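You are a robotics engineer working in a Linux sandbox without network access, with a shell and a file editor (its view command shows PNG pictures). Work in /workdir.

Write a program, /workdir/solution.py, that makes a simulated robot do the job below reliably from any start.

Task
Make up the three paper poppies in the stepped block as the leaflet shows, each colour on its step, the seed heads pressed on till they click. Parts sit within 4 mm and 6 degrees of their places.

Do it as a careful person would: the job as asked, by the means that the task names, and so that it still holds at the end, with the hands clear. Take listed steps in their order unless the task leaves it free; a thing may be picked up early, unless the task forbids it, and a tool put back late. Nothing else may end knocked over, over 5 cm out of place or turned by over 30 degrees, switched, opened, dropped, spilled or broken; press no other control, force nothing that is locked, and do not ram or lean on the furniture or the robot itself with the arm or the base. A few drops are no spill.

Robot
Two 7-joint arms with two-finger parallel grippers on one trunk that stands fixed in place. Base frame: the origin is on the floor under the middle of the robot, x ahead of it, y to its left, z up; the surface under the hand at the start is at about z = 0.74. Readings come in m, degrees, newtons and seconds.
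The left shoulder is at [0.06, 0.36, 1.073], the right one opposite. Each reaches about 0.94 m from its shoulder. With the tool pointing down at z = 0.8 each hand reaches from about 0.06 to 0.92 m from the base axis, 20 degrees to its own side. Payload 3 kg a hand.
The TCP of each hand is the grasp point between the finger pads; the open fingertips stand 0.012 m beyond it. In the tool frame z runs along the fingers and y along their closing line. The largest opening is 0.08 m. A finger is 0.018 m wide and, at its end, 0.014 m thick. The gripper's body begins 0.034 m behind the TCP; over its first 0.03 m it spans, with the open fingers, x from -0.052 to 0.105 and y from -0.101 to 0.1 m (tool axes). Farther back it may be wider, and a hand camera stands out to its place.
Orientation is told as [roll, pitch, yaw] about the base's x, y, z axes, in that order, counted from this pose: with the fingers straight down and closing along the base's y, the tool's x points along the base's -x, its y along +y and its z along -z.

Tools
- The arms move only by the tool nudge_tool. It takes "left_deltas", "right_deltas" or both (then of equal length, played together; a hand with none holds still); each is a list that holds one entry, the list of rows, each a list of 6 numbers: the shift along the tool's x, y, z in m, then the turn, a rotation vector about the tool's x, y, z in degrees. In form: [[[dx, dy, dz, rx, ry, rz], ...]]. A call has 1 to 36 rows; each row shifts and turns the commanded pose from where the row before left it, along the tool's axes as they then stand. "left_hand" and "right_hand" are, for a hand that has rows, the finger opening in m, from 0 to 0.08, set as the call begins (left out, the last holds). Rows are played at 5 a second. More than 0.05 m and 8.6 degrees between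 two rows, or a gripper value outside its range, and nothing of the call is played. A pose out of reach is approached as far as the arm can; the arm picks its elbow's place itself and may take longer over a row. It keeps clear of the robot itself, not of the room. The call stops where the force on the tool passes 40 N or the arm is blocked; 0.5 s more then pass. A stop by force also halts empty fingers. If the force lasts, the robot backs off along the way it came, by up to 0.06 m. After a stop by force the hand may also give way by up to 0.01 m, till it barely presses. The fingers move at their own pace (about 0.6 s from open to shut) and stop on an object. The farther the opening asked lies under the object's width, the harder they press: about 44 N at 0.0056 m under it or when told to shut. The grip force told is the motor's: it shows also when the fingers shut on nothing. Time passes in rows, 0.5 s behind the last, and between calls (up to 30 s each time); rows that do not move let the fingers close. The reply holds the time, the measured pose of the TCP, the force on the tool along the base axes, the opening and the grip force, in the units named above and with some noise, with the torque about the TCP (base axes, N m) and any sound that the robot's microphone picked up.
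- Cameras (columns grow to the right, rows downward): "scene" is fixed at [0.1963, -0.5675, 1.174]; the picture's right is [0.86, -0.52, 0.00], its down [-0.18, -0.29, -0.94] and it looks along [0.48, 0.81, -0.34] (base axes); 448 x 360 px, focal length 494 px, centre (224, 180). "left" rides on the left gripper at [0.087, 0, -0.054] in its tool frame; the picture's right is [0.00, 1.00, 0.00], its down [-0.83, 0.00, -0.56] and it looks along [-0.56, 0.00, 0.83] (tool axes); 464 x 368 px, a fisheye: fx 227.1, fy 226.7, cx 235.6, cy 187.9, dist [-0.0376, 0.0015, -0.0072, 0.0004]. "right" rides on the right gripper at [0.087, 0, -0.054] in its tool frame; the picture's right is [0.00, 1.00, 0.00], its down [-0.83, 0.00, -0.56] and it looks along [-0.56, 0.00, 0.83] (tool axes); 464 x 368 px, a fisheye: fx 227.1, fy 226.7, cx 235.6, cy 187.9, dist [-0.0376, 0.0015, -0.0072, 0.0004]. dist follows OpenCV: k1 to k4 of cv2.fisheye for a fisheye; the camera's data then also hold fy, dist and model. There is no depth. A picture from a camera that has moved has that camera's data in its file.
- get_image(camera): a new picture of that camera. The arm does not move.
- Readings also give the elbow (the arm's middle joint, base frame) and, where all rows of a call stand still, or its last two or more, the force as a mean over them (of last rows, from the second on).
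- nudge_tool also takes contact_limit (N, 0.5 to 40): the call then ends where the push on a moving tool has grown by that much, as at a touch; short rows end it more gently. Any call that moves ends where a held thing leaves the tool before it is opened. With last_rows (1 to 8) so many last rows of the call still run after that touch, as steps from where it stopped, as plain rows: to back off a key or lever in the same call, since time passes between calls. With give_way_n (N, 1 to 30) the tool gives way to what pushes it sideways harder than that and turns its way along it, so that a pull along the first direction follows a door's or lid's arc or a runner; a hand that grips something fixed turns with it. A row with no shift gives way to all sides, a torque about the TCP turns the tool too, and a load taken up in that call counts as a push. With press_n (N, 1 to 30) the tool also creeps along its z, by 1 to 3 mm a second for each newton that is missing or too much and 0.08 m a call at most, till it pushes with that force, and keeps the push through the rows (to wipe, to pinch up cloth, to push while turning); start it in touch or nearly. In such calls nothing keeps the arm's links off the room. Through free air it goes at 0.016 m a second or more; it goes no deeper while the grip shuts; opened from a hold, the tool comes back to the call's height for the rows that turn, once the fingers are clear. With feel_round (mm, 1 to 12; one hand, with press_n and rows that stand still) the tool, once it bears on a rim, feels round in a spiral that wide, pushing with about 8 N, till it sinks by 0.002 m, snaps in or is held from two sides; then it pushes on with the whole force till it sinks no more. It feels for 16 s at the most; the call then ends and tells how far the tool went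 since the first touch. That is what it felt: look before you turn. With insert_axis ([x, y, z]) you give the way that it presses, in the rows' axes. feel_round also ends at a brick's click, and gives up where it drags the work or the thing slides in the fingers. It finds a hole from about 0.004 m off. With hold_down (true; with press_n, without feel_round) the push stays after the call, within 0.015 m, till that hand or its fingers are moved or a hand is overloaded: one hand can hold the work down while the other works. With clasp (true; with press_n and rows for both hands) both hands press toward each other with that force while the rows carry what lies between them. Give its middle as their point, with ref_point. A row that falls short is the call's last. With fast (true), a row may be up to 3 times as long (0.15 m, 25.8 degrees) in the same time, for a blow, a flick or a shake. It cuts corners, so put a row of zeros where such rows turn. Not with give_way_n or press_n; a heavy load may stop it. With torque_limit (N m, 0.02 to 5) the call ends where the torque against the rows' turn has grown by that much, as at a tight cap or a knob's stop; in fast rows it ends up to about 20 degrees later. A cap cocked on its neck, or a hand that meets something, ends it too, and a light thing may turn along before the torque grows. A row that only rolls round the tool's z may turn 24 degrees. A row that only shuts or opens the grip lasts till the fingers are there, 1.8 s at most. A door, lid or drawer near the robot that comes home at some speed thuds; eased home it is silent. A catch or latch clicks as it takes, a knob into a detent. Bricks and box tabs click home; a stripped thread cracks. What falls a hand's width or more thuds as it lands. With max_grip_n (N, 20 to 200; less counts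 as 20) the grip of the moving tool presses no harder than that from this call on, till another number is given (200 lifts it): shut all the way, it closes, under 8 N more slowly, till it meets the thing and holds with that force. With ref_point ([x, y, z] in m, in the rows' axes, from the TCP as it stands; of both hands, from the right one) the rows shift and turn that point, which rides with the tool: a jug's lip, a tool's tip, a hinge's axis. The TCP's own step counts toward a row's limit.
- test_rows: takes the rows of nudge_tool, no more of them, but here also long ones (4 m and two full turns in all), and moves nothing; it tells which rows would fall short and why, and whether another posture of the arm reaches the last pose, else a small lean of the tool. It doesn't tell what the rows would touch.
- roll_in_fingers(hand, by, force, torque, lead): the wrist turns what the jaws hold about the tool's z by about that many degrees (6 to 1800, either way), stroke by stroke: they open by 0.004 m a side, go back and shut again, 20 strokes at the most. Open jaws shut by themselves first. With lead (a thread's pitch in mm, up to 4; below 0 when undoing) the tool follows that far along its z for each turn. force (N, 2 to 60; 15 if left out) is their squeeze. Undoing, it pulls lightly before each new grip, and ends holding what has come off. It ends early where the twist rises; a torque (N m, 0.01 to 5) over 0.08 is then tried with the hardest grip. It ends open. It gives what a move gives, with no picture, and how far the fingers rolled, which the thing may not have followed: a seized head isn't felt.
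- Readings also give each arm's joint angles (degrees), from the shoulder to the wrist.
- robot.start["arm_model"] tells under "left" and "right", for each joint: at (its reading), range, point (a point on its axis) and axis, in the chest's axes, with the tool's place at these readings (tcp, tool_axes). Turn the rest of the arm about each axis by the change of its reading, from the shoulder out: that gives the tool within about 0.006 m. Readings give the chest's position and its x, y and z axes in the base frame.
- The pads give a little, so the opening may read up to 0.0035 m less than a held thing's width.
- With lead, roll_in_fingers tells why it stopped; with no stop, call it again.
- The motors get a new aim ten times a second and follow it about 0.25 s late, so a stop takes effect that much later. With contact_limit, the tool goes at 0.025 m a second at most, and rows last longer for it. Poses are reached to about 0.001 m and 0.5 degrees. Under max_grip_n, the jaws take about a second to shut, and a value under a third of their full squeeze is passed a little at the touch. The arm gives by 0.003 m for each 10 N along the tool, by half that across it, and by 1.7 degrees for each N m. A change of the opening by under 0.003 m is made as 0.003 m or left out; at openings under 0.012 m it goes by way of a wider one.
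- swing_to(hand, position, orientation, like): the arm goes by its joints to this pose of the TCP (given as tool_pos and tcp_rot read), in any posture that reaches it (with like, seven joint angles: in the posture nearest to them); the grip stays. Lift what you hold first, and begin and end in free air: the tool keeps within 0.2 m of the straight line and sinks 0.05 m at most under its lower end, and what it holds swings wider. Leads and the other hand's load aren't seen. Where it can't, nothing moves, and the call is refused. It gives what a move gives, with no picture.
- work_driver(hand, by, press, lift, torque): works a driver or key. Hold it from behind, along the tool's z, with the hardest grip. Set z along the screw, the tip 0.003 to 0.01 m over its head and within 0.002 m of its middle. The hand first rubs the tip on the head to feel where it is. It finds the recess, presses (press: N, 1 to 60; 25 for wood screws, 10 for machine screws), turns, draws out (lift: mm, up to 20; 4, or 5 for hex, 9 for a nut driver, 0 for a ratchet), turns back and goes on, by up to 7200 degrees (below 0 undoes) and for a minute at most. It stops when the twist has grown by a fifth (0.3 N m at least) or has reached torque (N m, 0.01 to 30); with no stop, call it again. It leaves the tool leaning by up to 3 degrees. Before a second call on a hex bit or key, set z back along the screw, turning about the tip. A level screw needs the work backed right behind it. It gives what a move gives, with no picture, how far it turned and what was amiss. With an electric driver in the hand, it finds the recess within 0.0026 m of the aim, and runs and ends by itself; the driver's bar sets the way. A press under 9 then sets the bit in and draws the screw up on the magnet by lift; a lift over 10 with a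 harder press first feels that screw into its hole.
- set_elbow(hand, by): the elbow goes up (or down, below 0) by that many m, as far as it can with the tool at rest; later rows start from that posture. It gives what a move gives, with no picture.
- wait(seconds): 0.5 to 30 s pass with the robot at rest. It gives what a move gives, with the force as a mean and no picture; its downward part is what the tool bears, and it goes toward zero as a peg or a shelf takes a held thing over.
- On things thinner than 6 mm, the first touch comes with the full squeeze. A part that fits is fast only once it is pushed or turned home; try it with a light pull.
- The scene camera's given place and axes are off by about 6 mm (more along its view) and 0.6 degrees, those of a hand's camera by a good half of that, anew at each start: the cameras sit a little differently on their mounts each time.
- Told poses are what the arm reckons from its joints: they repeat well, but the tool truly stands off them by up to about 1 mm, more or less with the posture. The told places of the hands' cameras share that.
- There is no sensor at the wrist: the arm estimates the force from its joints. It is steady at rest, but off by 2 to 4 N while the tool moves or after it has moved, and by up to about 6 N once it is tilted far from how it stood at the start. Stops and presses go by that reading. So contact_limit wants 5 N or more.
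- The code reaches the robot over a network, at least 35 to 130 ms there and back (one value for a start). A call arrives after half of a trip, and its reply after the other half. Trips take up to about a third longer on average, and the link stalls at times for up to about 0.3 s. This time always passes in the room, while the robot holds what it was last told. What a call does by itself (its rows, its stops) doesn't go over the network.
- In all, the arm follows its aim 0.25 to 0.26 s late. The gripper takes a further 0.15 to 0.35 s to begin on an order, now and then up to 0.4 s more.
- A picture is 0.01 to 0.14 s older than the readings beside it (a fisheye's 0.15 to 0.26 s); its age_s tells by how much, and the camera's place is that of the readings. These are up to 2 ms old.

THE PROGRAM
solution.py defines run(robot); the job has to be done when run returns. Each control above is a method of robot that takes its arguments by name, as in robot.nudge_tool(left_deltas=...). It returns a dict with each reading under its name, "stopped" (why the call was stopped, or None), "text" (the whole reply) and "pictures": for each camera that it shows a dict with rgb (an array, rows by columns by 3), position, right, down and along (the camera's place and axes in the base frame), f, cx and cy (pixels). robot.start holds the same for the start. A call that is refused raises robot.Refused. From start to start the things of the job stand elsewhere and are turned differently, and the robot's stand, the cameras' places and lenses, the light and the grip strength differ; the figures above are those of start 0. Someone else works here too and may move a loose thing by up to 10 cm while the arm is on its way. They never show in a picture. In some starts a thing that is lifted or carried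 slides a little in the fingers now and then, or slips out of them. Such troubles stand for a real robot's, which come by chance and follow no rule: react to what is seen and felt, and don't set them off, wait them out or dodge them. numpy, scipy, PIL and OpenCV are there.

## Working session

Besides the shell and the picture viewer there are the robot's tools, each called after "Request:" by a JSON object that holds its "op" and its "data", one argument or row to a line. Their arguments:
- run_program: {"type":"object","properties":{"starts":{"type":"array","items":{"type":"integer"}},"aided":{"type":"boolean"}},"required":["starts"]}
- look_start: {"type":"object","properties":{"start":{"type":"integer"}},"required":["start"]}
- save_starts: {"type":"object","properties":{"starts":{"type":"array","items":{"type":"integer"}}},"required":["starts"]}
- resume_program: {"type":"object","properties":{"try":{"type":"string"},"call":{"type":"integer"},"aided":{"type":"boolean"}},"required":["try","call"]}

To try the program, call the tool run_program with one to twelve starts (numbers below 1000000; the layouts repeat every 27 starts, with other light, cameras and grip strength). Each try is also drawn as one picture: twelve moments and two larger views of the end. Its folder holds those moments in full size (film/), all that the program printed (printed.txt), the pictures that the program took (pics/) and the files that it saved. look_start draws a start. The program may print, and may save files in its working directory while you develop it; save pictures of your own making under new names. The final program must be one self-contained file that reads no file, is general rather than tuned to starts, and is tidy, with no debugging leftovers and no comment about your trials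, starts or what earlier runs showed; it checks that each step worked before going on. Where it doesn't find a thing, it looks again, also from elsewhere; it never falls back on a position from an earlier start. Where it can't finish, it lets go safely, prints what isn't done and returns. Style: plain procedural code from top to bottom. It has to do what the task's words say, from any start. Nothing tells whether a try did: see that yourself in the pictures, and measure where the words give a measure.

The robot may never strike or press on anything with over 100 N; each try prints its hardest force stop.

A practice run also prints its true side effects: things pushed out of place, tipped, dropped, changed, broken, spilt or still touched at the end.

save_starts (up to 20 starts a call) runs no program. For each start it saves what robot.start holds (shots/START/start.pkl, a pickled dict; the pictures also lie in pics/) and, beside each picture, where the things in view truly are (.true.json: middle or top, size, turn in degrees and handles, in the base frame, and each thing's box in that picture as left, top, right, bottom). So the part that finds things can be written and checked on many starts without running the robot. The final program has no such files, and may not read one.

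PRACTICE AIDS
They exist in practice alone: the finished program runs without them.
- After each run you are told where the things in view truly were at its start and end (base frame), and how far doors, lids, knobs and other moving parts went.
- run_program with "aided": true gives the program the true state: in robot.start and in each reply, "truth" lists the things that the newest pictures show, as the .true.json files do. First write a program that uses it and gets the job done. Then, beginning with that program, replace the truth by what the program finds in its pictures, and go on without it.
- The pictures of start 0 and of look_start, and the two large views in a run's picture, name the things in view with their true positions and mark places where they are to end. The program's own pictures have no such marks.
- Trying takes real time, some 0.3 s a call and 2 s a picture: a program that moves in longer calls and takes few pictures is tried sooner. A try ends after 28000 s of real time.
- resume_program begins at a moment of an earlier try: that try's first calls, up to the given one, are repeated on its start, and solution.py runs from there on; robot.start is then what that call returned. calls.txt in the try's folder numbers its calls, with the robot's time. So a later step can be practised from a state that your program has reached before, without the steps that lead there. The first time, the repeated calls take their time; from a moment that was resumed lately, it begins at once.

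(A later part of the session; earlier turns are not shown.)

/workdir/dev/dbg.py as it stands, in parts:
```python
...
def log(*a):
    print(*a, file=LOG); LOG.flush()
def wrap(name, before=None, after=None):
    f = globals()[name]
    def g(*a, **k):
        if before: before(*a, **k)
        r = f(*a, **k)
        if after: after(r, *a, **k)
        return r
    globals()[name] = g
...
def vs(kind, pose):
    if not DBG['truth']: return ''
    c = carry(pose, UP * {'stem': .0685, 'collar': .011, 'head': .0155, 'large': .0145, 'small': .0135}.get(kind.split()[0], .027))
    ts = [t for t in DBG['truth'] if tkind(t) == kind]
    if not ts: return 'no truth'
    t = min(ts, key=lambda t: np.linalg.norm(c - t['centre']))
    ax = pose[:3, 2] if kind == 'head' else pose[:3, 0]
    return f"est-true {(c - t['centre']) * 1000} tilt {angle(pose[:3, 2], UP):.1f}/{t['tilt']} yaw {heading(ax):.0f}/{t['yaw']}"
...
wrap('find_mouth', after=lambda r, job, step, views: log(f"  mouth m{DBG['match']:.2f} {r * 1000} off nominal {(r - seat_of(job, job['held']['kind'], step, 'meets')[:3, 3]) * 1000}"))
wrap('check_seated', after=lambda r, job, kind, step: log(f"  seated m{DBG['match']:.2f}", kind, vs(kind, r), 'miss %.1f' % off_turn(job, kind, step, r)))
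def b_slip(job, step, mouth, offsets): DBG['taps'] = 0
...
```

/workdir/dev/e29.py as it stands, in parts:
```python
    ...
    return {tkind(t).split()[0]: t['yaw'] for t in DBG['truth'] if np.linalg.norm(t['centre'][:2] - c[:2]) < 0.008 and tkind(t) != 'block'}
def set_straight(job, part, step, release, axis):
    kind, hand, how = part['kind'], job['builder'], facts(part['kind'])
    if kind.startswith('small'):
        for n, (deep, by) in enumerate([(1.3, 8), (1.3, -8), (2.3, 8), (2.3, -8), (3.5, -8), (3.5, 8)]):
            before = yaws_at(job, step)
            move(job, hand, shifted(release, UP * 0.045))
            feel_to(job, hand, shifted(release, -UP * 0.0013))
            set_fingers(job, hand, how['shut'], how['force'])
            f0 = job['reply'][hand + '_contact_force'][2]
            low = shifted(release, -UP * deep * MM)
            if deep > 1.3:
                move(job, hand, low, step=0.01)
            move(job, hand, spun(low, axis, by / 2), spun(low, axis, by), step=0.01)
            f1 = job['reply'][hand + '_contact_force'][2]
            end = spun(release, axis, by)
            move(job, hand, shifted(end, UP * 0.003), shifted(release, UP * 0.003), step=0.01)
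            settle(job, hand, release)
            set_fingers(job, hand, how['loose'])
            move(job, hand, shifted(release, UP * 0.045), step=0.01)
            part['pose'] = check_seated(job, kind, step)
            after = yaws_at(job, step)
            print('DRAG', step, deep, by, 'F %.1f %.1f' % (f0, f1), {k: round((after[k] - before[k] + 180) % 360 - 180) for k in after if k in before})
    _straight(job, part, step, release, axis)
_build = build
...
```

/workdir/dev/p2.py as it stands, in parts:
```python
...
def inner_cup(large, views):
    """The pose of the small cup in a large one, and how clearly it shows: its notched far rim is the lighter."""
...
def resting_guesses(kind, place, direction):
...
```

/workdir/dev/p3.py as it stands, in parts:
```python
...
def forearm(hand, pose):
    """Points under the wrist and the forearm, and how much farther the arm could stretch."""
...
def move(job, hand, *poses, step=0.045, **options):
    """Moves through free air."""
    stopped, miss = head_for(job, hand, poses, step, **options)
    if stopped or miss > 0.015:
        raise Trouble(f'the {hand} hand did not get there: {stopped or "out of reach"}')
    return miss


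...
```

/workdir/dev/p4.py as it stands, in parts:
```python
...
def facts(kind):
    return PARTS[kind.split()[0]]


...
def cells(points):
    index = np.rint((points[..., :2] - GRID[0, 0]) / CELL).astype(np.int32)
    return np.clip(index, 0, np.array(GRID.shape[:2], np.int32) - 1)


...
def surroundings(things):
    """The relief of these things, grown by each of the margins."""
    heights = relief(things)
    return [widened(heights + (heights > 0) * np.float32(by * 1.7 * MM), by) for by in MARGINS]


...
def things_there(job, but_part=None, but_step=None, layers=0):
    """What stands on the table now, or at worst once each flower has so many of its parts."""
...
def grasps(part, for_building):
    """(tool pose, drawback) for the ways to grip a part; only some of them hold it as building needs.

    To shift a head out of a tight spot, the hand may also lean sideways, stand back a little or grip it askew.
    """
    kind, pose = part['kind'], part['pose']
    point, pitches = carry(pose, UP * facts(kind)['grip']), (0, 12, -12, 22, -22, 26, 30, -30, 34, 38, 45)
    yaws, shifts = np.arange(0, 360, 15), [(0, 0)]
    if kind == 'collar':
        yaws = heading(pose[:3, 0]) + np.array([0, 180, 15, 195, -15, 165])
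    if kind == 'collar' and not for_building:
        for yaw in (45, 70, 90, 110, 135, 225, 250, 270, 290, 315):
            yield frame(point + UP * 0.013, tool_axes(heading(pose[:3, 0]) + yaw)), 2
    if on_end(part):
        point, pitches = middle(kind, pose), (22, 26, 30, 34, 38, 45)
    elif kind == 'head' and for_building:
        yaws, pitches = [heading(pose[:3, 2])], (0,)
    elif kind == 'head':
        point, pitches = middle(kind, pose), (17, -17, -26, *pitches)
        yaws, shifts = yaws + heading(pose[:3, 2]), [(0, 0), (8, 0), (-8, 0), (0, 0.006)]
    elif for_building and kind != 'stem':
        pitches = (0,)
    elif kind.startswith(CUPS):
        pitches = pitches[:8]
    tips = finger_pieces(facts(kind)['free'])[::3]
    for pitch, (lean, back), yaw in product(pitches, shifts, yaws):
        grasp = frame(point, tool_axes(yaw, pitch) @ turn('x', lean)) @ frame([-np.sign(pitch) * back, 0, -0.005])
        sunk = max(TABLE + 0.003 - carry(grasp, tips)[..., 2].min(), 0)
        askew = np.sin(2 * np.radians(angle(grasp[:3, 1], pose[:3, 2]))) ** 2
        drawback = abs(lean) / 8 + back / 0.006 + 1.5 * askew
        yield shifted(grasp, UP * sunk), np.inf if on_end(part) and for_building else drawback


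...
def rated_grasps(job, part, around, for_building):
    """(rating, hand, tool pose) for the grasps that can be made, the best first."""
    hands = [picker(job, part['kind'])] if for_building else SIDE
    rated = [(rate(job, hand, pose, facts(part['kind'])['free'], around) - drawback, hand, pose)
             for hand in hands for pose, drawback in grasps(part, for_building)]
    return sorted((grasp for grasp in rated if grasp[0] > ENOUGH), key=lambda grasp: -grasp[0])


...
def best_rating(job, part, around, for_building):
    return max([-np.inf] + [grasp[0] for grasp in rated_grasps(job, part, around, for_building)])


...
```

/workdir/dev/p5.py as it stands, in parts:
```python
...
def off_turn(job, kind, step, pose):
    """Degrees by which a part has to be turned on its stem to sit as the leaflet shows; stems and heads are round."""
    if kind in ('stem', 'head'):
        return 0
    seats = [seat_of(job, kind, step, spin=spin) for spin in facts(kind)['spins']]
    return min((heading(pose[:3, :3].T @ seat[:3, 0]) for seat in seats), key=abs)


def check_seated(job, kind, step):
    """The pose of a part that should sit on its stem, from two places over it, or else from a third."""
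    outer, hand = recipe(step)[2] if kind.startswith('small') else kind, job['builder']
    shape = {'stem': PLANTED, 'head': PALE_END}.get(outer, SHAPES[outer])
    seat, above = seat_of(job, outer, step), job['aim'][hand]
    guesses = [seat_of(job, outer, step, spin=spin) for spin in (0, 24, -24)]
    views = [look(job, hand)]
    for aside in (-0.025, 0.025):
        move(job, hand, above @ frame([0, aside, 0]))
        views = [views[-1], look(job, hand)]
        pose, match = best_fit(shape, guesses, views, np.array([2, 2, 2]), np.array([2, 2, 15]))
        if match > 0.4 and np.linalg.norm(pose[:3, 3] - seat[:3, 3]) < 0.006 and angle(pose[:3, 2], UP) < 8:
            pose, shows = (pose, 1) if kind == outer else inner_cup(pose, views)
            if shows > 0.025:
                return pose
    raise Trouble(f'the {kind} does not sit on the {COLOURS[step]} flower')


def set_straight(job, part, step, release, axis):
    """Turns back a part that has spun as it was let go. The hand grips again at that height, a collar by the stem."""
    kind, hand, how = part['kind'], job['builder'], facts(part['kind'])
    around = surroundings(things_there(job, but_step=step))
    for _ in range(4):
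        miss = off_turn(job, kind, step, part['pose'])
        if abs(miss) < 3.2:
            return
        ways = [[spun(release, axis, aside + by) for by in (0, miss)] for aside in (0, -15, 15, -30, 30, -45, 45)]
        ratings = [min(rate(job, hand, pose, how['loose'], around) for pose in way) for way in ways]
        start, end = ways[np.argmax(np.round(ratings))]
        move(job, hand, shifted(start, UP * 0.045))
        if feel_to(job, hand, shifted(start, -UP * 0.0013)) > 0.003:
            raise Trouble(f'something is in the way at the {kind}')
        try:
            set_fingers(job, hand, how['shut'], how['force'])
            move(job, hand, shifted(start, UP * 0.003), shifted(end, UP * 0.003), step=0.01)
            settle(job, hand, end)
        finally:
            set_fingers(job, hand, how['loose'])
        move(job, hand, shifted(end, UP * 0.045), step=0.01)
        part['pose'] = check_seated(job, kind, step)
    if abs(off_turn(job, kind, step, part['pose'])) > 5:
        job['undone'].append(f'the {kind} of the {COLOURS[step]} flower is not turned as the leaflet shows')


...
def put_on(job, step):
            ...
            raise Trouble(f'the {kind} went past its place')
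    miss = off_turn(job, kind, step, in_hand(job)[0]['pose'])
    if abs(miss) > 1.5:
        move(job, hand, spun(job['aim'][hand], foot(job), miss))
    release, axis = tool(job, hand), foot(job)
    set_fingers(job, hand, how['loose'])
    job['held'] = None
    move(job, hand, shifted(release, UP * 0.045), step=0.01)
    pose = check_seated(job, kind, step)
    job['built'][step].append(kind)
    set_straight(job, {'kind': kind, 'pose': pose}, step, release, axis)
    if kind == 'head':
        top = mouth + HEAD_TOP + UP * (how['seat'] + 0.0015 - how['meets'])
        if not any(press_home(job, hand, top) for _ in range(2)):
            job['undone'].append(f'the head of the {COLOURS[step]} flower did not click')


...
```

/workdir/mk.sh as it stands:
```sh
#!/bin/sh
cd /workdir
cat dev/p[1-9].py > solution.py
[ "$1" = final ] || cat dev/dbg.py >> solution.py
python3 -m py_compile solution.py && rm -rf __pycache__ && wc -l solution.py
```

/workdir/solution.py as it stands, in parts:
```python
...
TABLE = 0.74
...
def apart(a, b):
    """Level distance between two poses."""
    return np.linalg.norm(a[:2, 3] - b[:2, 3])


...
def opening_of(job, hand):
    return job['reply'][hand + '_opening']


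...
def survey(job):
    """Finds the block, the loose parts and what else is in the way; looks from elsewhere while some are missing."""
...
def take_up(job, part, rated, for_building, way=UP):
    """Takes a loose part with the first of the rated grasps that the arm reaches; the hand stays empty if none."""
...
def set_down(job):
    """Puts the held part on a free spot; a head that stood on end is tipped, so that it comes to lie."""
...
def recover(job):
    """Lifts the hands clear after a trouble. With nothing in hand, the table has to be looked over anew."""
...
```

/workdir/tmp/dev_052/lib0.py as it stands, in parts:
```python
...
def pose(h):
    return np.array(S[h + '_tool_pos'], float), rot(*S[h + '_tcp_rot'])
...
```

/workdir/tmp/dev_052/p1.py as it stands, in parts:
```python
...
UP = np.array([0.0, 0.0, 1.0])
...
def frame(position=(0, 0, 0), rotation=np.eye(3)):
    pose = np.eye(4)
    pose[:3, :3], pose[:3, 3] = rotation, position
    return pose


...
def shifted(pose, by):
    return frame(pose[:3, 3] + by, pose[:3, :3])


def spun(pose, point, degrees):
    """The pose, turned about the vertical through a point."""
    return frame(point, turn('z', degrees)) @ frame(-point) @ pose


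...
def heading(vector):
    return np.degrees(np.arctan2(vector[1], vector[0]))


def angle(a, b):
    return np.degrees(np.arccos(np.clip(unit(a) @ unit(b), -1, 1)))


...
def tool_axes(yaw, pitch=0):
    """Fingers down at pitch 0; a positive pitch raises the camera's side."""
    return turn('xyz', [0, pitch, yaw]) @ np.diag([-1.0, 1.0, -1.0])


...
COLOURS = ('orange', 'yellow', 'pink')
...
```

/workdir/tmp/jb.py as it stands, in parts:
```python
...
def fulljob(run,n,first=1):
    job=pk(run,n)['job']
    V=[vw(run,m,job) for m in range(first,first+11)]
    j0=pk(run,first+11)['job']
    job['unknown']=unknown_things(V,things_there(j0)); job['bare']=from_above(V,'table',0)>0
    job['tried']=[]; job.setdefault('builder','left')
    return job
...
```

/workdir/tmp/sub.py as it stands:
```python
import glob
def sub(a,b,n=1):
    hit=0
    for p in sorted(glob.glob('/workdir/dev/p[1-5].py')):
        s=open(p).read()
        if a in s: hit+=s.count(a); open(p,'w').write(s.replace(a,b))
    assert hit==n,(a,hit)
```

View /workdir/runs/061_start177/film.png

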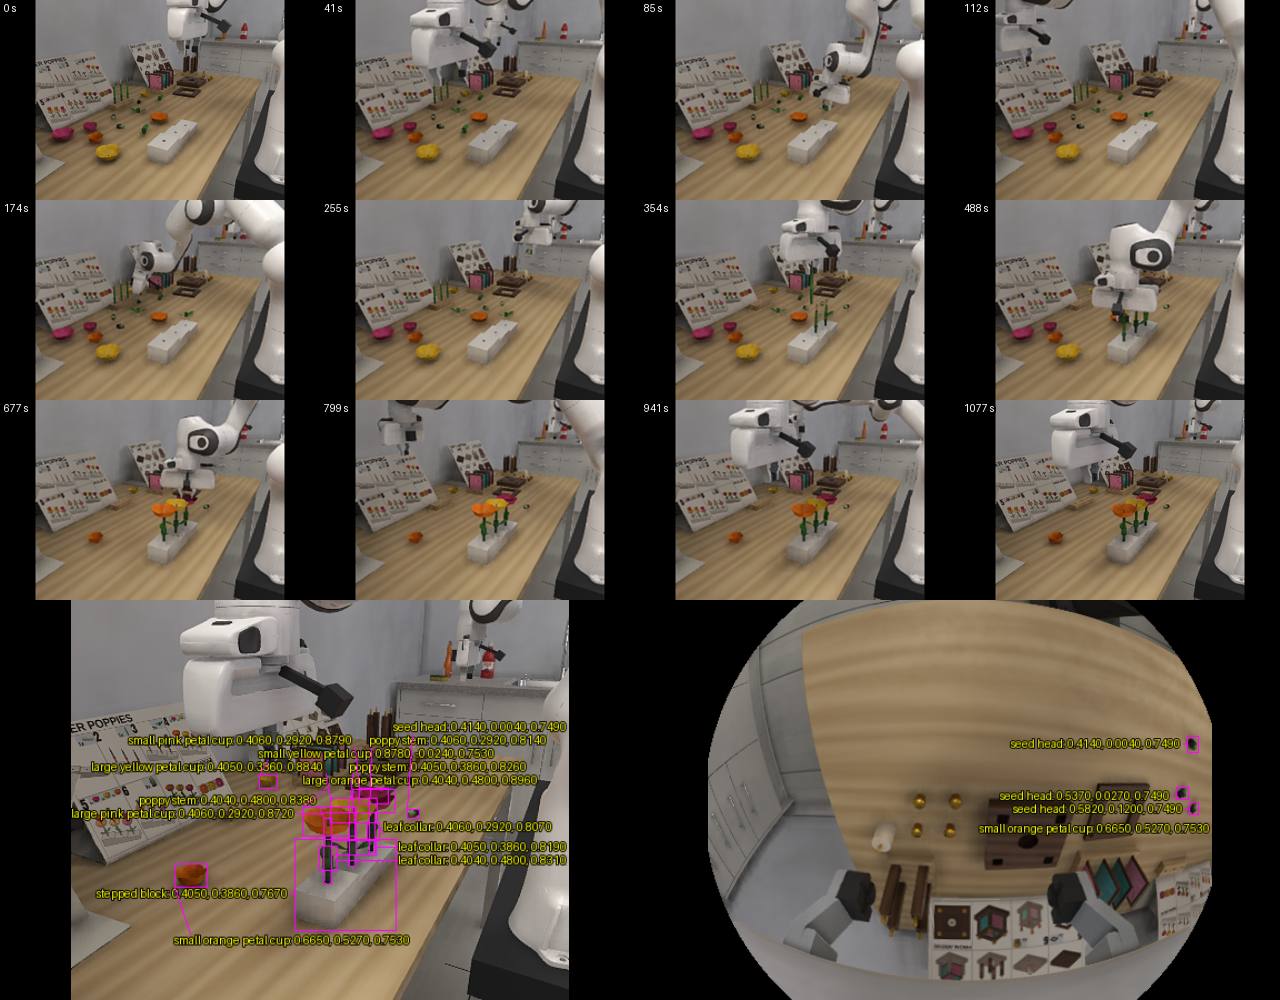

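```bash
cd /workdir/tmp && cat off.py jb.py; ls ../runs/061_start177/*.pkl | sed -n '1p;$p'; grep -n "pic " ../runs/061_start177/log.txt | sed -n '10,28p'; sed -n '50,84p' ../runs/061_start177/log.txt | cut -c1-150 | head -12; awk '$2>85 && $2<112' ../runs/061_start177/calls.txt
```

```text
import sys,os,pickle; sys.path[:0]=['/workdir/dev','/workdir/tmp']
import glob
for f in sorted(glob.glob('/workdir/dev/p[1-9].py')): exec(compile(open(f).read(),f,'exec'))
np.set_printoptions(precision=2,suppress=True,linewidth=200)
def ld(f): return pickle.load(open(f,'rb'))
def toolpose(st,h): return frame(st[h+'_tool_pos'],turn('xyz',st[h+'_tcp_rot'])@np.diag([-1.,1,-1]))
def woodof(pic): return np.median(pic['rgb'][20:200,90:380].reshape(-1,3).astype(np.float32),0)
def draw(view,items,span=None,n=400,gain=150):
    """zoom on items [(shape,pose)]"""
    allp=np.vstack([carry(p,q) for s,p in items[:1] for q,_ in s]);uv=project(view,allp)
    c=(uv.min(0)+uv.max(0))/2;span=span or max(uv.max(0)-uv.min(0))*1.15+10;sc=n/span
    u,v=np.meshgrid(np.arange(n),np.arange(n))
    m=np.stack([c[0]-(u-n/2)/sc,c[1]-(v-n/2)/sc],-1).astype(np.float32)
    im=cv2.remap(view['rgb'],m[...,0],m[...,1],cv2.INTER_CUBIC)
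    im=np.ascontiguousarray(np.clip(im*[1.17,1,.75]*gain,0,255).astype(np.uint8)[:,:,::-1])
    for s,p in items:
        P,N,px,off=edges(s,p,view,2.5)
        for q,o in zip(project(view,P),off):
            x=((c-q)*sc+n/2).round().astype(int)
            cv2.circle(im,tuple(int(a) for a in x),1,(255,255,0) if abs(o)<1.5 else (0,0,255),-1)
    return im
def tile(I,cols,out='/workdir/tmp/z.png'):
    I=list(I)
    while len(I)%cols: I.append(np.zeros_like(I[0]))
    cv2.imwrite(out,np.vstack([np.hstack(I[i:i+cols]) for i in range(0,len(I),cols)]))
def txt(im,t): cv2.putText(im,str(t),(2,16),0,.5,(0,255,255),1);return im
def dpose(a,b):
    d=np.linalg.inv(a)@b;return np.r_[d[:3,3]*1000,Rotation.from_matrix(d[:3,:3]).as_rotvec(degrees=True)]
def kind(t):
    n=t['name']
    return n.replace(' petal cup','') if 'cup' in n else n.split()[-1]
def truepose(t):
    k=kind(t);c=np.array(t['centre']);z0=t['foot_top_z'][0]
    if k=='head' and t['tilt']>45:
        R=turn('z',t['yaw'])@turn('y',90);return frame(c-R[:,2]*.0155,R)
    return frame([c[0],c[1],z0],turn('z',t['yaw']))
def descend(cost,x,step=.5,rounds=3):
    x=np.array(x,float);c=cost(x)
    for r in range(rounds):
        for i in range(len(x)):
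            for sg in(1,-1):
                ok=False
                while True:
                    y=x.copy();y[i]+=sg*step;d=cost(y)
                    if d<c: x,c,ok=y,d,True
                    else: break
                if ok: break
        step*=.6
    return x,c
def ecost(o,cap=2.5): return np.minimum(np.nan_to_num(o,nan=cap)**2,cap*cap)
def surveyviews(run,pat='s*.pkl'):
    D=[ld(f) for f in sorted(glob.glob(f'/workdir/runs/{run}/{pat}'))];V=[];TR={}
    for h,ds in(('left',D[:6]),('right',D[6:])):
        wood=woodof(ds[0]['pic']);M,q=camera_mount([d['pic'] for d in ds],wood)
        for d in ds:
            T=toolpose(d['state'],h);V.append(hide(make_view(d['pic'],T@M,wood),finger_pieces(.08)+PALM,T))
            for t in d['truth']: TR[t['name'],tuple(t['centre'])]=t
    return V,list(TR.values())
def report(k,found,TR):
    o=[]
    for p,q in found:
        ts=[t for t in TR if kind(t)==k];c=middle(k,p)
        t=min(ts,key=lambda t:np.linalg.norm(c[:2]-t['centre'][:2]));e=np.linalg.norm(c[:2]-t['centre'][:2])*1000
        ax=p[:3,2] if k=='head' else p[:3,0];per={'collar':180}.get(k,360)
        ye=(heading(ax)-t['yaw']+per/2)%per-per/2 if k in('head','collar','block') else 0
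        o.append(f'{q:.2f}/{e:.1f}mm/{ye:.0f}' if e<15 else f'[{q:.2f} FALSE {c[0]:.2f},{c[1]:.2f}]')
    return f'{k}: '+'  '.join(o)

def rdir(run):
    return glob.glob(f'/workdir/runs/{run[0]:03d}_start{run[1]}' if isinstance(run,tuple) else f'/workdir/runs/{run:03d}_start*')[0]
def pk(run,n):
    return ld(f'{rdir(run)}/p{n:03d}.pkl')
def vw(run,n,job=None):
    d=pk(run,n);job=job or d['job'];h=d['hand']
    return view_of(job,h,d['pic'],toolpose(d['state'],h),d['state'][h+'_opening'])
def raw(run,ns,cols=3,sc=1.2):
    I=[]
    for n in ns:
        d=pk(run,n);i=cv2.resize(d['pic']['rgb'][::-1,::-1,::-1],None,fx=sc,fy=sc,interpolation=cv2.INTER_CUBIC)
        i=np.clip(i*(150/np.percentile(i,80)),0,255).astype(np.uint8)
        I.append(txt(np.ascontiguousarray(i),f"{n} {d['hand']} {d['why'][-3]}"))
    tile(I,cols)
from off import *
def fulljob(run,n,first=1):
    job=pk(run,n)['job']
    V=[vw(run,m,job) for m in range(first,first+11)]
    j0=pk(run,first+11)['job']
    job['unknown']=unknown_things(V,things_there(j0)); job['bare']=from_above(V,'table',0)>0
    job['tried']=[]; job.setdefault('builder','left')
    return job
def mapimg(job,extra=()):
    h=relief(things_there(job)); u=job['unknown'][0]
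    im=np.dstack([np.clip(u*900,0,255),np.clip(h*2500,0,255),job['bare']*50]).astype(np.uint8)
    im=np.ascontiguousarray(im[::-1,::-1]); im=cv2.resize(im,None,fx=1.4,fy=1.4,interpolation=cv2.INTER_NEAREST)
    return im
if __name__=='__main__':
    job=fulljob((20,12),60)
    for p in job['loose']:
        if p['kind']=='collar':
            print(p['pose'][:3,3],heading(p['pose'][:3,0]))
            ar=surroundings(things_there(job,p))
            print([(round(r,1),h,round(heading(q[:3,1])-90)) for r,h,q in rated_grasps(job,p,ar,True)])
            print([(round(r,1),h,round(heading(q[:3,1])-90)) for r,h,q in rated_grasps(job,p,ar,False)][:5])
            around = surroundings(things_there(job, p, 0))
            for r,h,q in rated_grasps(job,p,ar,True):
                held=np.linalg.inv(q)@p['pose']
                for spin in (0,180):
                    P=seat_of(job,'collar',0,'let_go',spin)@np.linalg.inv(held)
                    print('  ',spin,rate(job,'left',P,.028,around),wrist_turn('left',P),forearm('left',P)[1])
    print(job['built'],job['block'][:3,3],heading(job['block'][:3,0]))
    tile([mapimg(job),mapimg(fulljob((20,11),14))],2)
../runs/061_start177/p001.pkl
../runs/061_start177/p173.pkl
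23:  pic 10 right
25:  pic 11 right
31:  pic 12 left
36:  pic 13 left
48:  pic 14 left
53:  pic 15 left
59:  pic 16 left
61:  pic 17 left
63:  pic 18 left
65:  pic 19 left
67:  pic 20 left
69:  pic 21 left
71:  pic 22 left
74:  pic 23 right
76:  pic 24 right
78:  pic 25 right
80:  pic 26 right
86:  pic 27 left
91:  pic 28 left
TAKE small yellow at [781.3   2.5 739.5] build=False (array([0., 0., 1.]),) [(3.4, 'l', -75, 12), (3.1, 'l', -60, 12), (2.3, 'l', -75, 22)]
    t=96 l n=15 move [ 781.1    3.4 1029.9] [-0.2, -11.8, -75.2] F [-0.1, -0.6, 0.9] op 0.0056  ['stops so far: 1, the hardest at 40 N']
    t=98 l n=9 move [781.7   2.7 810. ] [0.0, -12.2, -75.2] F [0.2, -0.8, 1.4] op 0.0056  ['stops so far: 1, the hardest at 40 N']
  pic 15 left
TROUBLE the small yellow is not where it was match 0.0
    t=102 l n=16 recover [ 780.6    3.  1031.1] [0.0, -12.3, -75.2] F [-0.8, -0.5, 1.0] op 0.0056  ['stops so far: 1, the hardest at 40 N']
    t=103 r n=2 recover [ 419.4 -499.4 1050.5] [0.1, 0.1, 0.0] F [0.2, 1.4, 1.3] op 0.0799  ['stops so far: 1, the hardest at 40 N']
SURVEY
    t=106 l n=13 move [ 419.5  300.  1049.4] [-0.2, -0.3, -0.1] F [-0.5, -1.3, 1.8] op 0.0056  ['stops so far: 1, the hardest at 40 N']
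  pic 16 left
    t=108 l n=8 move [ 419.   550.7 1049.2] [-0.1, 0.0, 0.2] F [-0.4, -1.0, 1.3] op 0.0056  ['stops so far: 1, the hardest at 40 N']
  pic 17 left
42 85.1 s nudge_tool
43 87.5 s nudge_tool
44 89.8 s nudge_tool
45 91.2 s nudge_tool
46 91.3 s get_image
47 92.0 s test_rows
48 95.6 s nudge_tool
49 97.9 s nudge_tool
50 98.0 s get_image
51 101.9 s nudge_tool
52 102.8 s nudge_tool
53 106.1 s nudge_tool
54 106.1 s get_image
55 108.3 s nudge_tool
56 109.7 s set_elbow
57 109.7 s get_image
```

```bash
cd /workdir && cat dev/e28.py dev/e24.py; ls tmp/*.py | tr '\n' ' '
```

```text
real_run = run
def run(robot):
    G = globals(); real_room, real_spot = G['make_room'], G['free_spot']; state = {'placed': False}
    def room(job, kind):
        if not state['placed']:
            state['placed'] = True
            rng = np.random.default_rng(int(job['block'][0, 3] * 1e6))
            for part in list(job['loose']):
                if part['kind'] != 'head' and abs(carry(np.linalg.inv(job['block']), part['pose'][:3, 3])[1]) < .16 and part['pose'][0, 3] < job['block'][0, 3]: relocate(job, part)
            for part, along in zip([p for p in job['loose'] if p['kind'] == 'head'], (-.09, .01, .1)):
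                def spot(job, hand, part, held):
                    now = surroundings(things_there(job, part)); c0 = middle('head', part['pose'])
                    for k in range(300):
                        c = carry(job['block'], [along + rng.uniform(-.03, .03), -rng.uniform(.052, .062), 0]); c[2] = c0[2]
                        pose = frame(c, turn('z', rng.uniform(0, 360))) @ frame(-c0) @ part['pose']
                        s = pose @ np.linalg.inv(held)
                        if rate(job, hand, s, .044, now) > 0 and in_reach(job, hand, s): return s
                    return real_spot(job, hand, part, held)
                G['free_spot'] = spot
                try: relocate(job, part)
                finally: G['free_spot'] = real_spot
        for part in list(job['loose']):
            if (part['kind'] != 'head' or kind == 'head') and job['moves'][part['kind']] < 9 and should_move(job, part, part['kind'] == kind):
                relocate(job, part)
    G['make_room'] = room
    real_run(robot)
def run(robot):
    job = {'robot': robot, 'reply': robot.start, 'heard': [], 'mount': {}, 'wood': {}, 'surveyed': False,
           'loose': [], 'fixtures': [], 'unknown': [], 'tried': [], 'held': None, 'moves': Counter(),
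           'built': [[], [], []], 'undone': []}
    job['aim'] = {hand: tool(job, hand) for hand in SIDE}
    rng = np.random.default_rng(int(robot.start['left_tool_pos'][0] * 1e4))
    for k in range(12):
        try:
            if not job['surveyed']: survey(job)
            part = min((p for p in job['loose'] if p['kind'] == 'head'), key=lambda p: p['pose'][0, 3])
            G = [g for g in rated_grasps(job, part, surroundings(things_there(job, part)), False) if abs(g[2][2, 1]) > .05 and g[0] > -1
                 and (abs(g[2][:3, 1] @ part['pose'][:3, 2]) > .7) == bool(k % 3)]
            if not G: continue
            g = G[rng.integers(len(G))]
            tag = f"end={bool(k % 3)} dot {g[2][:3, 1] @ part['pose'][:3, 2]:.2f} pitch {angle(g[2][:3, 2], -UP):.0f}"
            take_up(job, part, [g], False)
            w = opening_of(job, g[1])
            set_down(job)
            print('ok', tag, w)
        except Trouble as t:
            print('FAIL', tag, t); recover(job)
    clear_away(job)
tmp/bun.py tmp/cls.py tmp/col.py tmp/crop.py tmp/det.py tmp/drops.py tmp/ed.py tmp/far.py tmp/far2.py tmp/fin.py tmp/final_v1.py tmp/final_v2.py tmp/gap.py tmp/hd.py tmp/hd2.py tmp/hgap.py tmp/hm.py tmp/ho.py tmp/ho2.py tmp/hold.py tmp/jb.py tmp/jolt.py tmp/late.py tmp/lay.py tmp/lf.py tmp/lf2.py tmp/lf3.py tmp/lf4.py tmp/mg.py tmp/mont.py tmp/moved.py tmp/off.py tmp/p4_before.py tmp/pad.py tmp/pad2.py tmp/pk.py tmp/plan.py tmp/res.py tmp/shp.py tmp/slips.py tmp/sm.py tmp/sm2.py tmp/sm3.py tmp/sm4.py tmp/sm5.py tmp/sm6.py tmp/spin.py tmp/st.py tmp/st2.py tmp/sub.py tmp/sw.py tmp/t1.py tmp/t10.py tmp/t11.py tmp/t12.py tmp/t122.py tmp/t122b.py tmp/t122c.py tmp/t122d.py tmp/t13.py tmp/t2.py tmp/t3.py tmp/t4.py tmp/t5.py tmp/t6.py tmp/t7.py tmp/t8.py tmp/t9.py tmp/tk.py tmp/tk2.py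 tmp/trace.py tmp/truth.py tmp/walls.py tmp/y1015.py tmp/yaw.py tmp/yaw060.py 
```

```bash
cd /workdir/tmp && cat moved.py; cat > cover.py <<'E'
"""best relocation rating on a grid, per kind (worst over the part's yaw)"""
from jb import *
from multiprocessing import Pool
job=fulljob((61,177),27,16)
job['loose']=[]
ar=surroundings(things_there(job))
XS=(.80,.83,.86,.88,.90); YS=np.arange(-.16,.62,.06)
def cell(a):
    kind,x,y=a; o=[]
    for yaw in ((0,45,90,135) if kind=='collar' else (0,)):
        p={'kind':kind,'pose':resting_guesses(kind,(x,y),yaw)[0]}
        o.append(best_rating(job,p,ar,False))
    u=job['unknown'][0][tuple(cells(np.array([x,y,0])))]
    return '   ##' if u>0 else '%5.0f'%max(min(o),-99)
for kind in sys.argv[1:] or ('small yellow','large yellow','collar','head'):
    print(kind); print('     '+''.join('%5.2f'%y for y in YS))
    with Pool(4) as P: R=P.map(cell,[(kind,x,y) for x in XS for y in YS])
    for i,x in enumerate(XS): print('%.2f '%x+''.join(R[i*len(YS):(i+1)*len(YS)]))
E
nproc; time python3 cover.py
```

```text
"""what 'someone' moved: python3 moved.py RUN..."""
import sys,glob,pickle,numpy as np
for run in sys.argv[1:]:
  for d in sorted(glob.glob(f'/workdir/runs/{int(run):03d}_start*'),key=lambda d:int(d.split('start')[1])):
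    L=open(d+'/log.txt').read().splitlines();out=[];n=0;last=''
    for l in L:
        if l.startswith('  pic'): n=int(l.split()[1])
        if l.startswith(('TAKE','PUT')): last=l[:45]
        if l.startswith('TROUBLE') and 'where it was' in l: out.append(f'p{n} {last}')
    B=[t for f in sorted(glob.glob(d+'/p[0-9]*.pkl')) for t in (pickle.load(open(f,'rb'))['truth'] or []) if 'block' in t['name']]
    mv=np.ptp([t['centre'] for t in B],axis=0).max() if B else -1
    print(d.split('/')[-1],'block moved %.3f'%mv,out[:3])
2
small yellow
     -0.16-0.10-0.04 0.02 0.08 0.14 0.20 0.26 0.32 0.38 0.44 0.50 0.56 0.62
0.80    ##  -10    1    3    2  -99  -99  -99    4    4    4    4    3    2
0.83   -99  -11   -8    2   -8  -99  -99  -99    3    2    3    3    2   -6
0.86   -99  -11   -7    1    2   -0   -4   -7   -5   ##   ##   ##   -3  -11
0.88   -99  -11  -99  -99    2   -6   ##   ##   ##   ##   ##   ##   ##  -12
0.90   -99  -99  -99  -99  -99   ##   ##   ##   ##   ##   ##   ##   ##  -99
large yellow
     -0.16-0.10-0.04 0.02 0.08 0.14 0.20 0.26 0.32 0.38 0.44 0.50 0.56 0.62
0.80    ##  -10    1    3    2  -99  -99  -99    4    4    4    4    3    2
0.83   -99  -11   -7    2   -7  -99  -99  -99    2    2    3    2    1   -6
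0.86   -99  -11   -7    1    2    0   -6   -7   -5   ##   ##   ##   -5  -11
0.88   -99  -11  -99  -99    2   -6   ##   ##   ##   ##   ##   ##   ##  -12
0.90   -99  -99  -99  -99  -99   ##   ##   ##   ##   ##   ##   ##   ##  -99
collar
     -0.16-0.10-0.04 0.02 0.08 0.14 0.20 0.26 0.32 0.38 0.44 0.50 0.56 0.62
0.80    ##  -12   -9   -5   -0  -99  -99  -99    2    1    1    2    1  -11
0.83   -99  -99  -12  -99  -99  -99  -99  -99   -5   -6   -6   -5   -1  -99
0.86   -99  -99  -99  -99  -99  -99  -99  -99  -99   ##   ##   ##  -99  -99
0.88   -99  -99  -99  -99  -99  -99   ##   ##   ##   ##   ##   ##   ##  -99
0.90   -99  -99  -99  -99  -99   ##   ##   ##   ##   ##   ##   ##   ##  -99
head
     -0.16-0.10-0.04 0.02 0.08 0.14 0.20 0.26 0.32 0.38 0.44 0.50 0.56 0.62
0.80    ##  -10   -1    2    1  -99  -99  -10    2    4    4    4    2    1
0.83   -99  -11   -8   -0   -0  -99  -99  -99    0    2    2    2    1    0
0.86   -99  -12   -8   -0    0   -1   -8   -7   -8   ##   ##   ##   -5  -10
0.88   -99  -12   -9   -2   -0   -9   ##   ##   ##   ##   ##   ##   ##  -99
0.90   -99  -99  -99  -99  -99   ##   ##   ##   ##   ##   ##   ##   ##  -99
real	0m38.301s
user	1m13.371s
sys	0m0.397s
```

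```bash
cd /workdir && rm -rf tmp/dev_060 && cp -r dev tmp/dev_060 && cd tmp && cat > ed61.py <<'E'
from sub import sub
sub('''    To shift a head out of a tight spot, the hand may also lean sideways, stand back a little or grip it askew.
    """''','''    To shift a part out of a tight or far spot, the hand may also take a collar by its top, over the leaves,
    stand back a little from a cup or a head, and lean sideways at a head or grip it askew.
    """''')
sub('''        for yaw in (45, 70, 90, 110, 135, 225, 250, 270, 290, 315):
            yield frame(point + UP * 0.013, tool_axes(heading(pose[:3, 0]) + yaw)), 2
''','''        for yaw, pitch in product((30, 45, 70, 90, 110, 135, 150), (0, 22, 30, 38, 45)):
            top = point + UP * (0.0145 if pitch else 0.013)
            yield from ((frame(top, tool_axes(heading(pose[:3, 0]) + yaw + back, pitch)), 2) for back in (0, 180))
''')
sub('''        pitches = pitches[:8]
''','''        shifts = [(0, 0), (0, 0.006)]
''')
sub('''    """The pose of a part that should sit on its stem, from two places over it, or else from a third."""''',
'''    """Looks at a part that should sit on its stem, from two places over it, or else from a third.

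    Returns how far it has to be turned, and for a small cup also how far the large one under it has to.
    """''')
sub('''            pose, shows = (pose, 1) if kind == outer else inner_cup(pose, views)
            if shows > 0.025:
                return pose
''','''            if kind == outer:
                return off_turn(job, kind, step, pose), 0
            inner, shows = inner_cup(pose, views)
            if shows > 0.025:
                return off_turn(job, kind, step, inner), off_turn(job, outer, step, pose)
''')
sub('''def set_straight(job, part, step, release, axis):
    """Turns back a part that has spun as it was let go. The hand grips again at that height, a collar by the stem."""
    kind, hand, how = part['kind'], job['builder'], facts(part['kind'])
    around = surroundings(things_there(job, but_step=step))
    for _ in range(4):
        miss = off_turn(job, kind, step, part['pose'])
        if abs(miss) < 3.2:
            return
''','''def set_straight(job, kind, step, release, axis, miss, under):
    """Turns back a part that has spun as it was let go. The hand grips again at that height, a collar by the stem.

    A large cup is dragged round by bearing on it with the small one; not all the way, since the stem follows a little.
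    """
    hand, how = job['builder'], facts(kind)
    around = surroundings(things_there(job, but_step=step))
    for _ in range(4):
        drag = 0.7 * under if abs(under) > 4 else 0
        if abs(miss) < 3.2 and not drag:
            return
''')
sub('''            move(job, hand, shifted(start, UP * 0.003), shifted(end, UP * 0.003), step=0.01)
''','''            dragged = spun(start, axis, drag)
            if drag:
                move(job, hand, shifted(start, -UP * 0.003), step=0.01)
                move(job, hand, shifted(dragged, -UP * 0.003), step=0.01)
            move(job, hand, shifted(dragged, UP * 0.003), shifted(end, UP * 0.003), step=0.01)
''')
sub('''        part['pose'] = check_seated(job, kind, step)
    if abs(off_turn(job, kind, step, part['pose'])) > 5:
        job['undone'].append(f'the {kind} of the {COLOURS[step]} flower is not turned as the leaflet shows')
''','''        miss, under = check_seated(job, kind, step)
    if max(abs(miss), abs(under)) > 5:
        job['undone'].append(f'a part of the {COLOURS[step]} flower is not turned as the leaflet shows')
''')
sub('''    pose = check_seated(job, kind, step)
    job['built'][step].append(kind)
    set_straight(job, {'kind': kind, 'pose': pose}, step, release, axis)
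''','''    misses = check_seated(job, kind, step)
    job['built'][step].append(kind)
    set_straight(job, kind, step, release, axis, *misses)
''')
s=open('/workdir/dev/dbg.py').read()
old=[l for l in s.splitlines() if l.startswith("wrap('check_seated'")][0]
new='''def a_off(r, job, kind, step, pose):
    if not job['held']: log(f"  seated m{DBG['match']:.2f}", kind, vs(kind, pose), 'miss %.1f' % r)
wrap('off_turn', after=a_off)'''
open('/workdir/dev/dbg.py','w').write(s.replace(old,new))
E
python3 ed61.py && cd .. && ./mk.sh && awk 'length>120' dev/p*.py; cd tmp && python3 cover.py 'small yellow' collar && python3 - <<'E'
from jb import *
job=fulljob((61,177),27,16)
p=[p for p in job['loose'] if p['kind']=='small yellow'][0]
for r,h,q in rated_grasps(job,p,surroundings(things_there(job,p)),False)[:8]: print(round(r,1),h,round(heading(q[:3,1])-90),round(angle(q[:3,2],-UP)),q[:3,3]*1000,round(forearm(h,q)[1]*1000,1))
E
```

```text
1508 solution.py
small yellow
     -0.16-0.10-0.04 0.02 0.08 0.14 0.20 0.26 0.32 0.38 0.44 0.50 0.56 0.62
0.80    ##  -10    1    3    2  -99  -99  -99    4    4    4    4    3    2
0.83   -99  -11   -8    2   -8  -99  -99  -99    3    2    3    3    2   -6
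0.86   -99  -11   -7    1    2   -0   -3   -7   -5   ##   ##   ##   -3  -11
0.88   -99  -11   -8    0    2   -6   ##   ##   ##   ##   ##   ##   ##  -12
0.90   -99  -99  -99  -99   -1   ##   ##   ##   ##   ##   ##   ##   ##  -99
collar
     -0.16-0.10-0.04 0.02 0.08 0.14 0.20 0.26 0.32 0.38 0.44 0.50 0.56 0.62
0.80    ##  -12   -9   -1   -0  -99  -99  -99    2    1    1    2    1   -8
0.83   -99  -99  -10   -7  -99  -99  -99  -99   -1   -1   -1   -1   -1  -10
0.86   -99  -99   -9   -2   -0   -7  -11  -11   -9   ##   ##   ##   -9  -99
0.88   -99  -99  -10   -2   -2  -11   ##   ##   ##   ##   ##   ##   ##  -99
0.90   -99  -99  -99  -99  -99   ##   ##   ##   ##   ##   ##   ##   ##  -99
-7.7 right -165 38 [875.82 -24.27 768.33] 5.7
-8.5 right -165 34 [871.29 -25.48 765.18] 5.1
-8.6 right -165 45 [875.38 -24.39 767.93] 10.3
-8.7 right -150 38 [876.13 -25.01 768.33] 5.7
-8.8 right -180 38 [870.99 -23.47 764.64] 4.5
-9.1 right -165 38 [871.25 -25.49 764.64] 9.2
-9.1 right -180 45 [875.26 -23.47 767.93] 7.1
-9.5 right -150 45 [875.73 -25.24 767.93] 10.3
```

```bash
cd /workdir && cat > dev/e30.py <<'E'


# experiment: the new far grasps, then a build in which the large cups are left 5-10 degrees off
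_rng = np.random.default_rng(1)
_room, _straight, _off = make_room, set_straight, off_turn
_state = {'done': False}
def make_room(job, kind):
    if not _state['done']:
        _state['done'] = True
        for k in range(12):
            want = ('collar', 'small', 'collar', 'large')[k % 4]; tag = ''
            try:
                if not job['surveyed']: survey(job)
                if job['held']: set_down(job)
                parts = [p for p in job['loose'] if p['kind'].startswith(want)]
                G = []
                for part in [parts[i] for i in _rng.permutation(len(parts))]:
                    G = [g for g in rated_grasps(job, part, surroundings(things_there(job, part)), False) if g[0] > -1 and
                         (angle(g[2][:3, 2], -UP) > 32 if want != 'collar' else g[2][2, 3] > TABLE + .026 and angle(g[2][:3, 2], -UP) > 5)]
                    if G: break
                if not G: continue
                g = G[_rng.integers(len(G))]
                tag = f"{want} pitch {angle(g[2][:3, 2], -UP):.0f} off {apart(g[2], part['pose']) * 1000:.0f} leaf {angle(g[2][:3, 1], part['pose'][:3, 1]):.0f}"
                take_up(job, part, [g], False)
                w = opening_of(job, g[1])
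                set_down(job)
                log('EXP ok', tag, w)
            except Trouble as t:
                print('FAIL', tag, t); recover(job)
        if not job['surveyed']: survey(job)
    _room(job, kind)
def off_turn(job, kind, step, pose):
    miss = _off(job, kind, step, pose)
    if job['held'] and kind.startswith('large'):
        miss += _rng.choice([-1, 1]) * _rng.uniform(5, 11)
    return miss
def set_straight(job, kind, step, *a):
    if not kind.startswith('large'): _straight(job, kind, step, *a)
E
cat dev/p[1-5].py dev/e30.py dev/dbg.py > solution.py && python3 -m py_compile solution.py && rm -rf __pycache__
```

```text
(no output)
```

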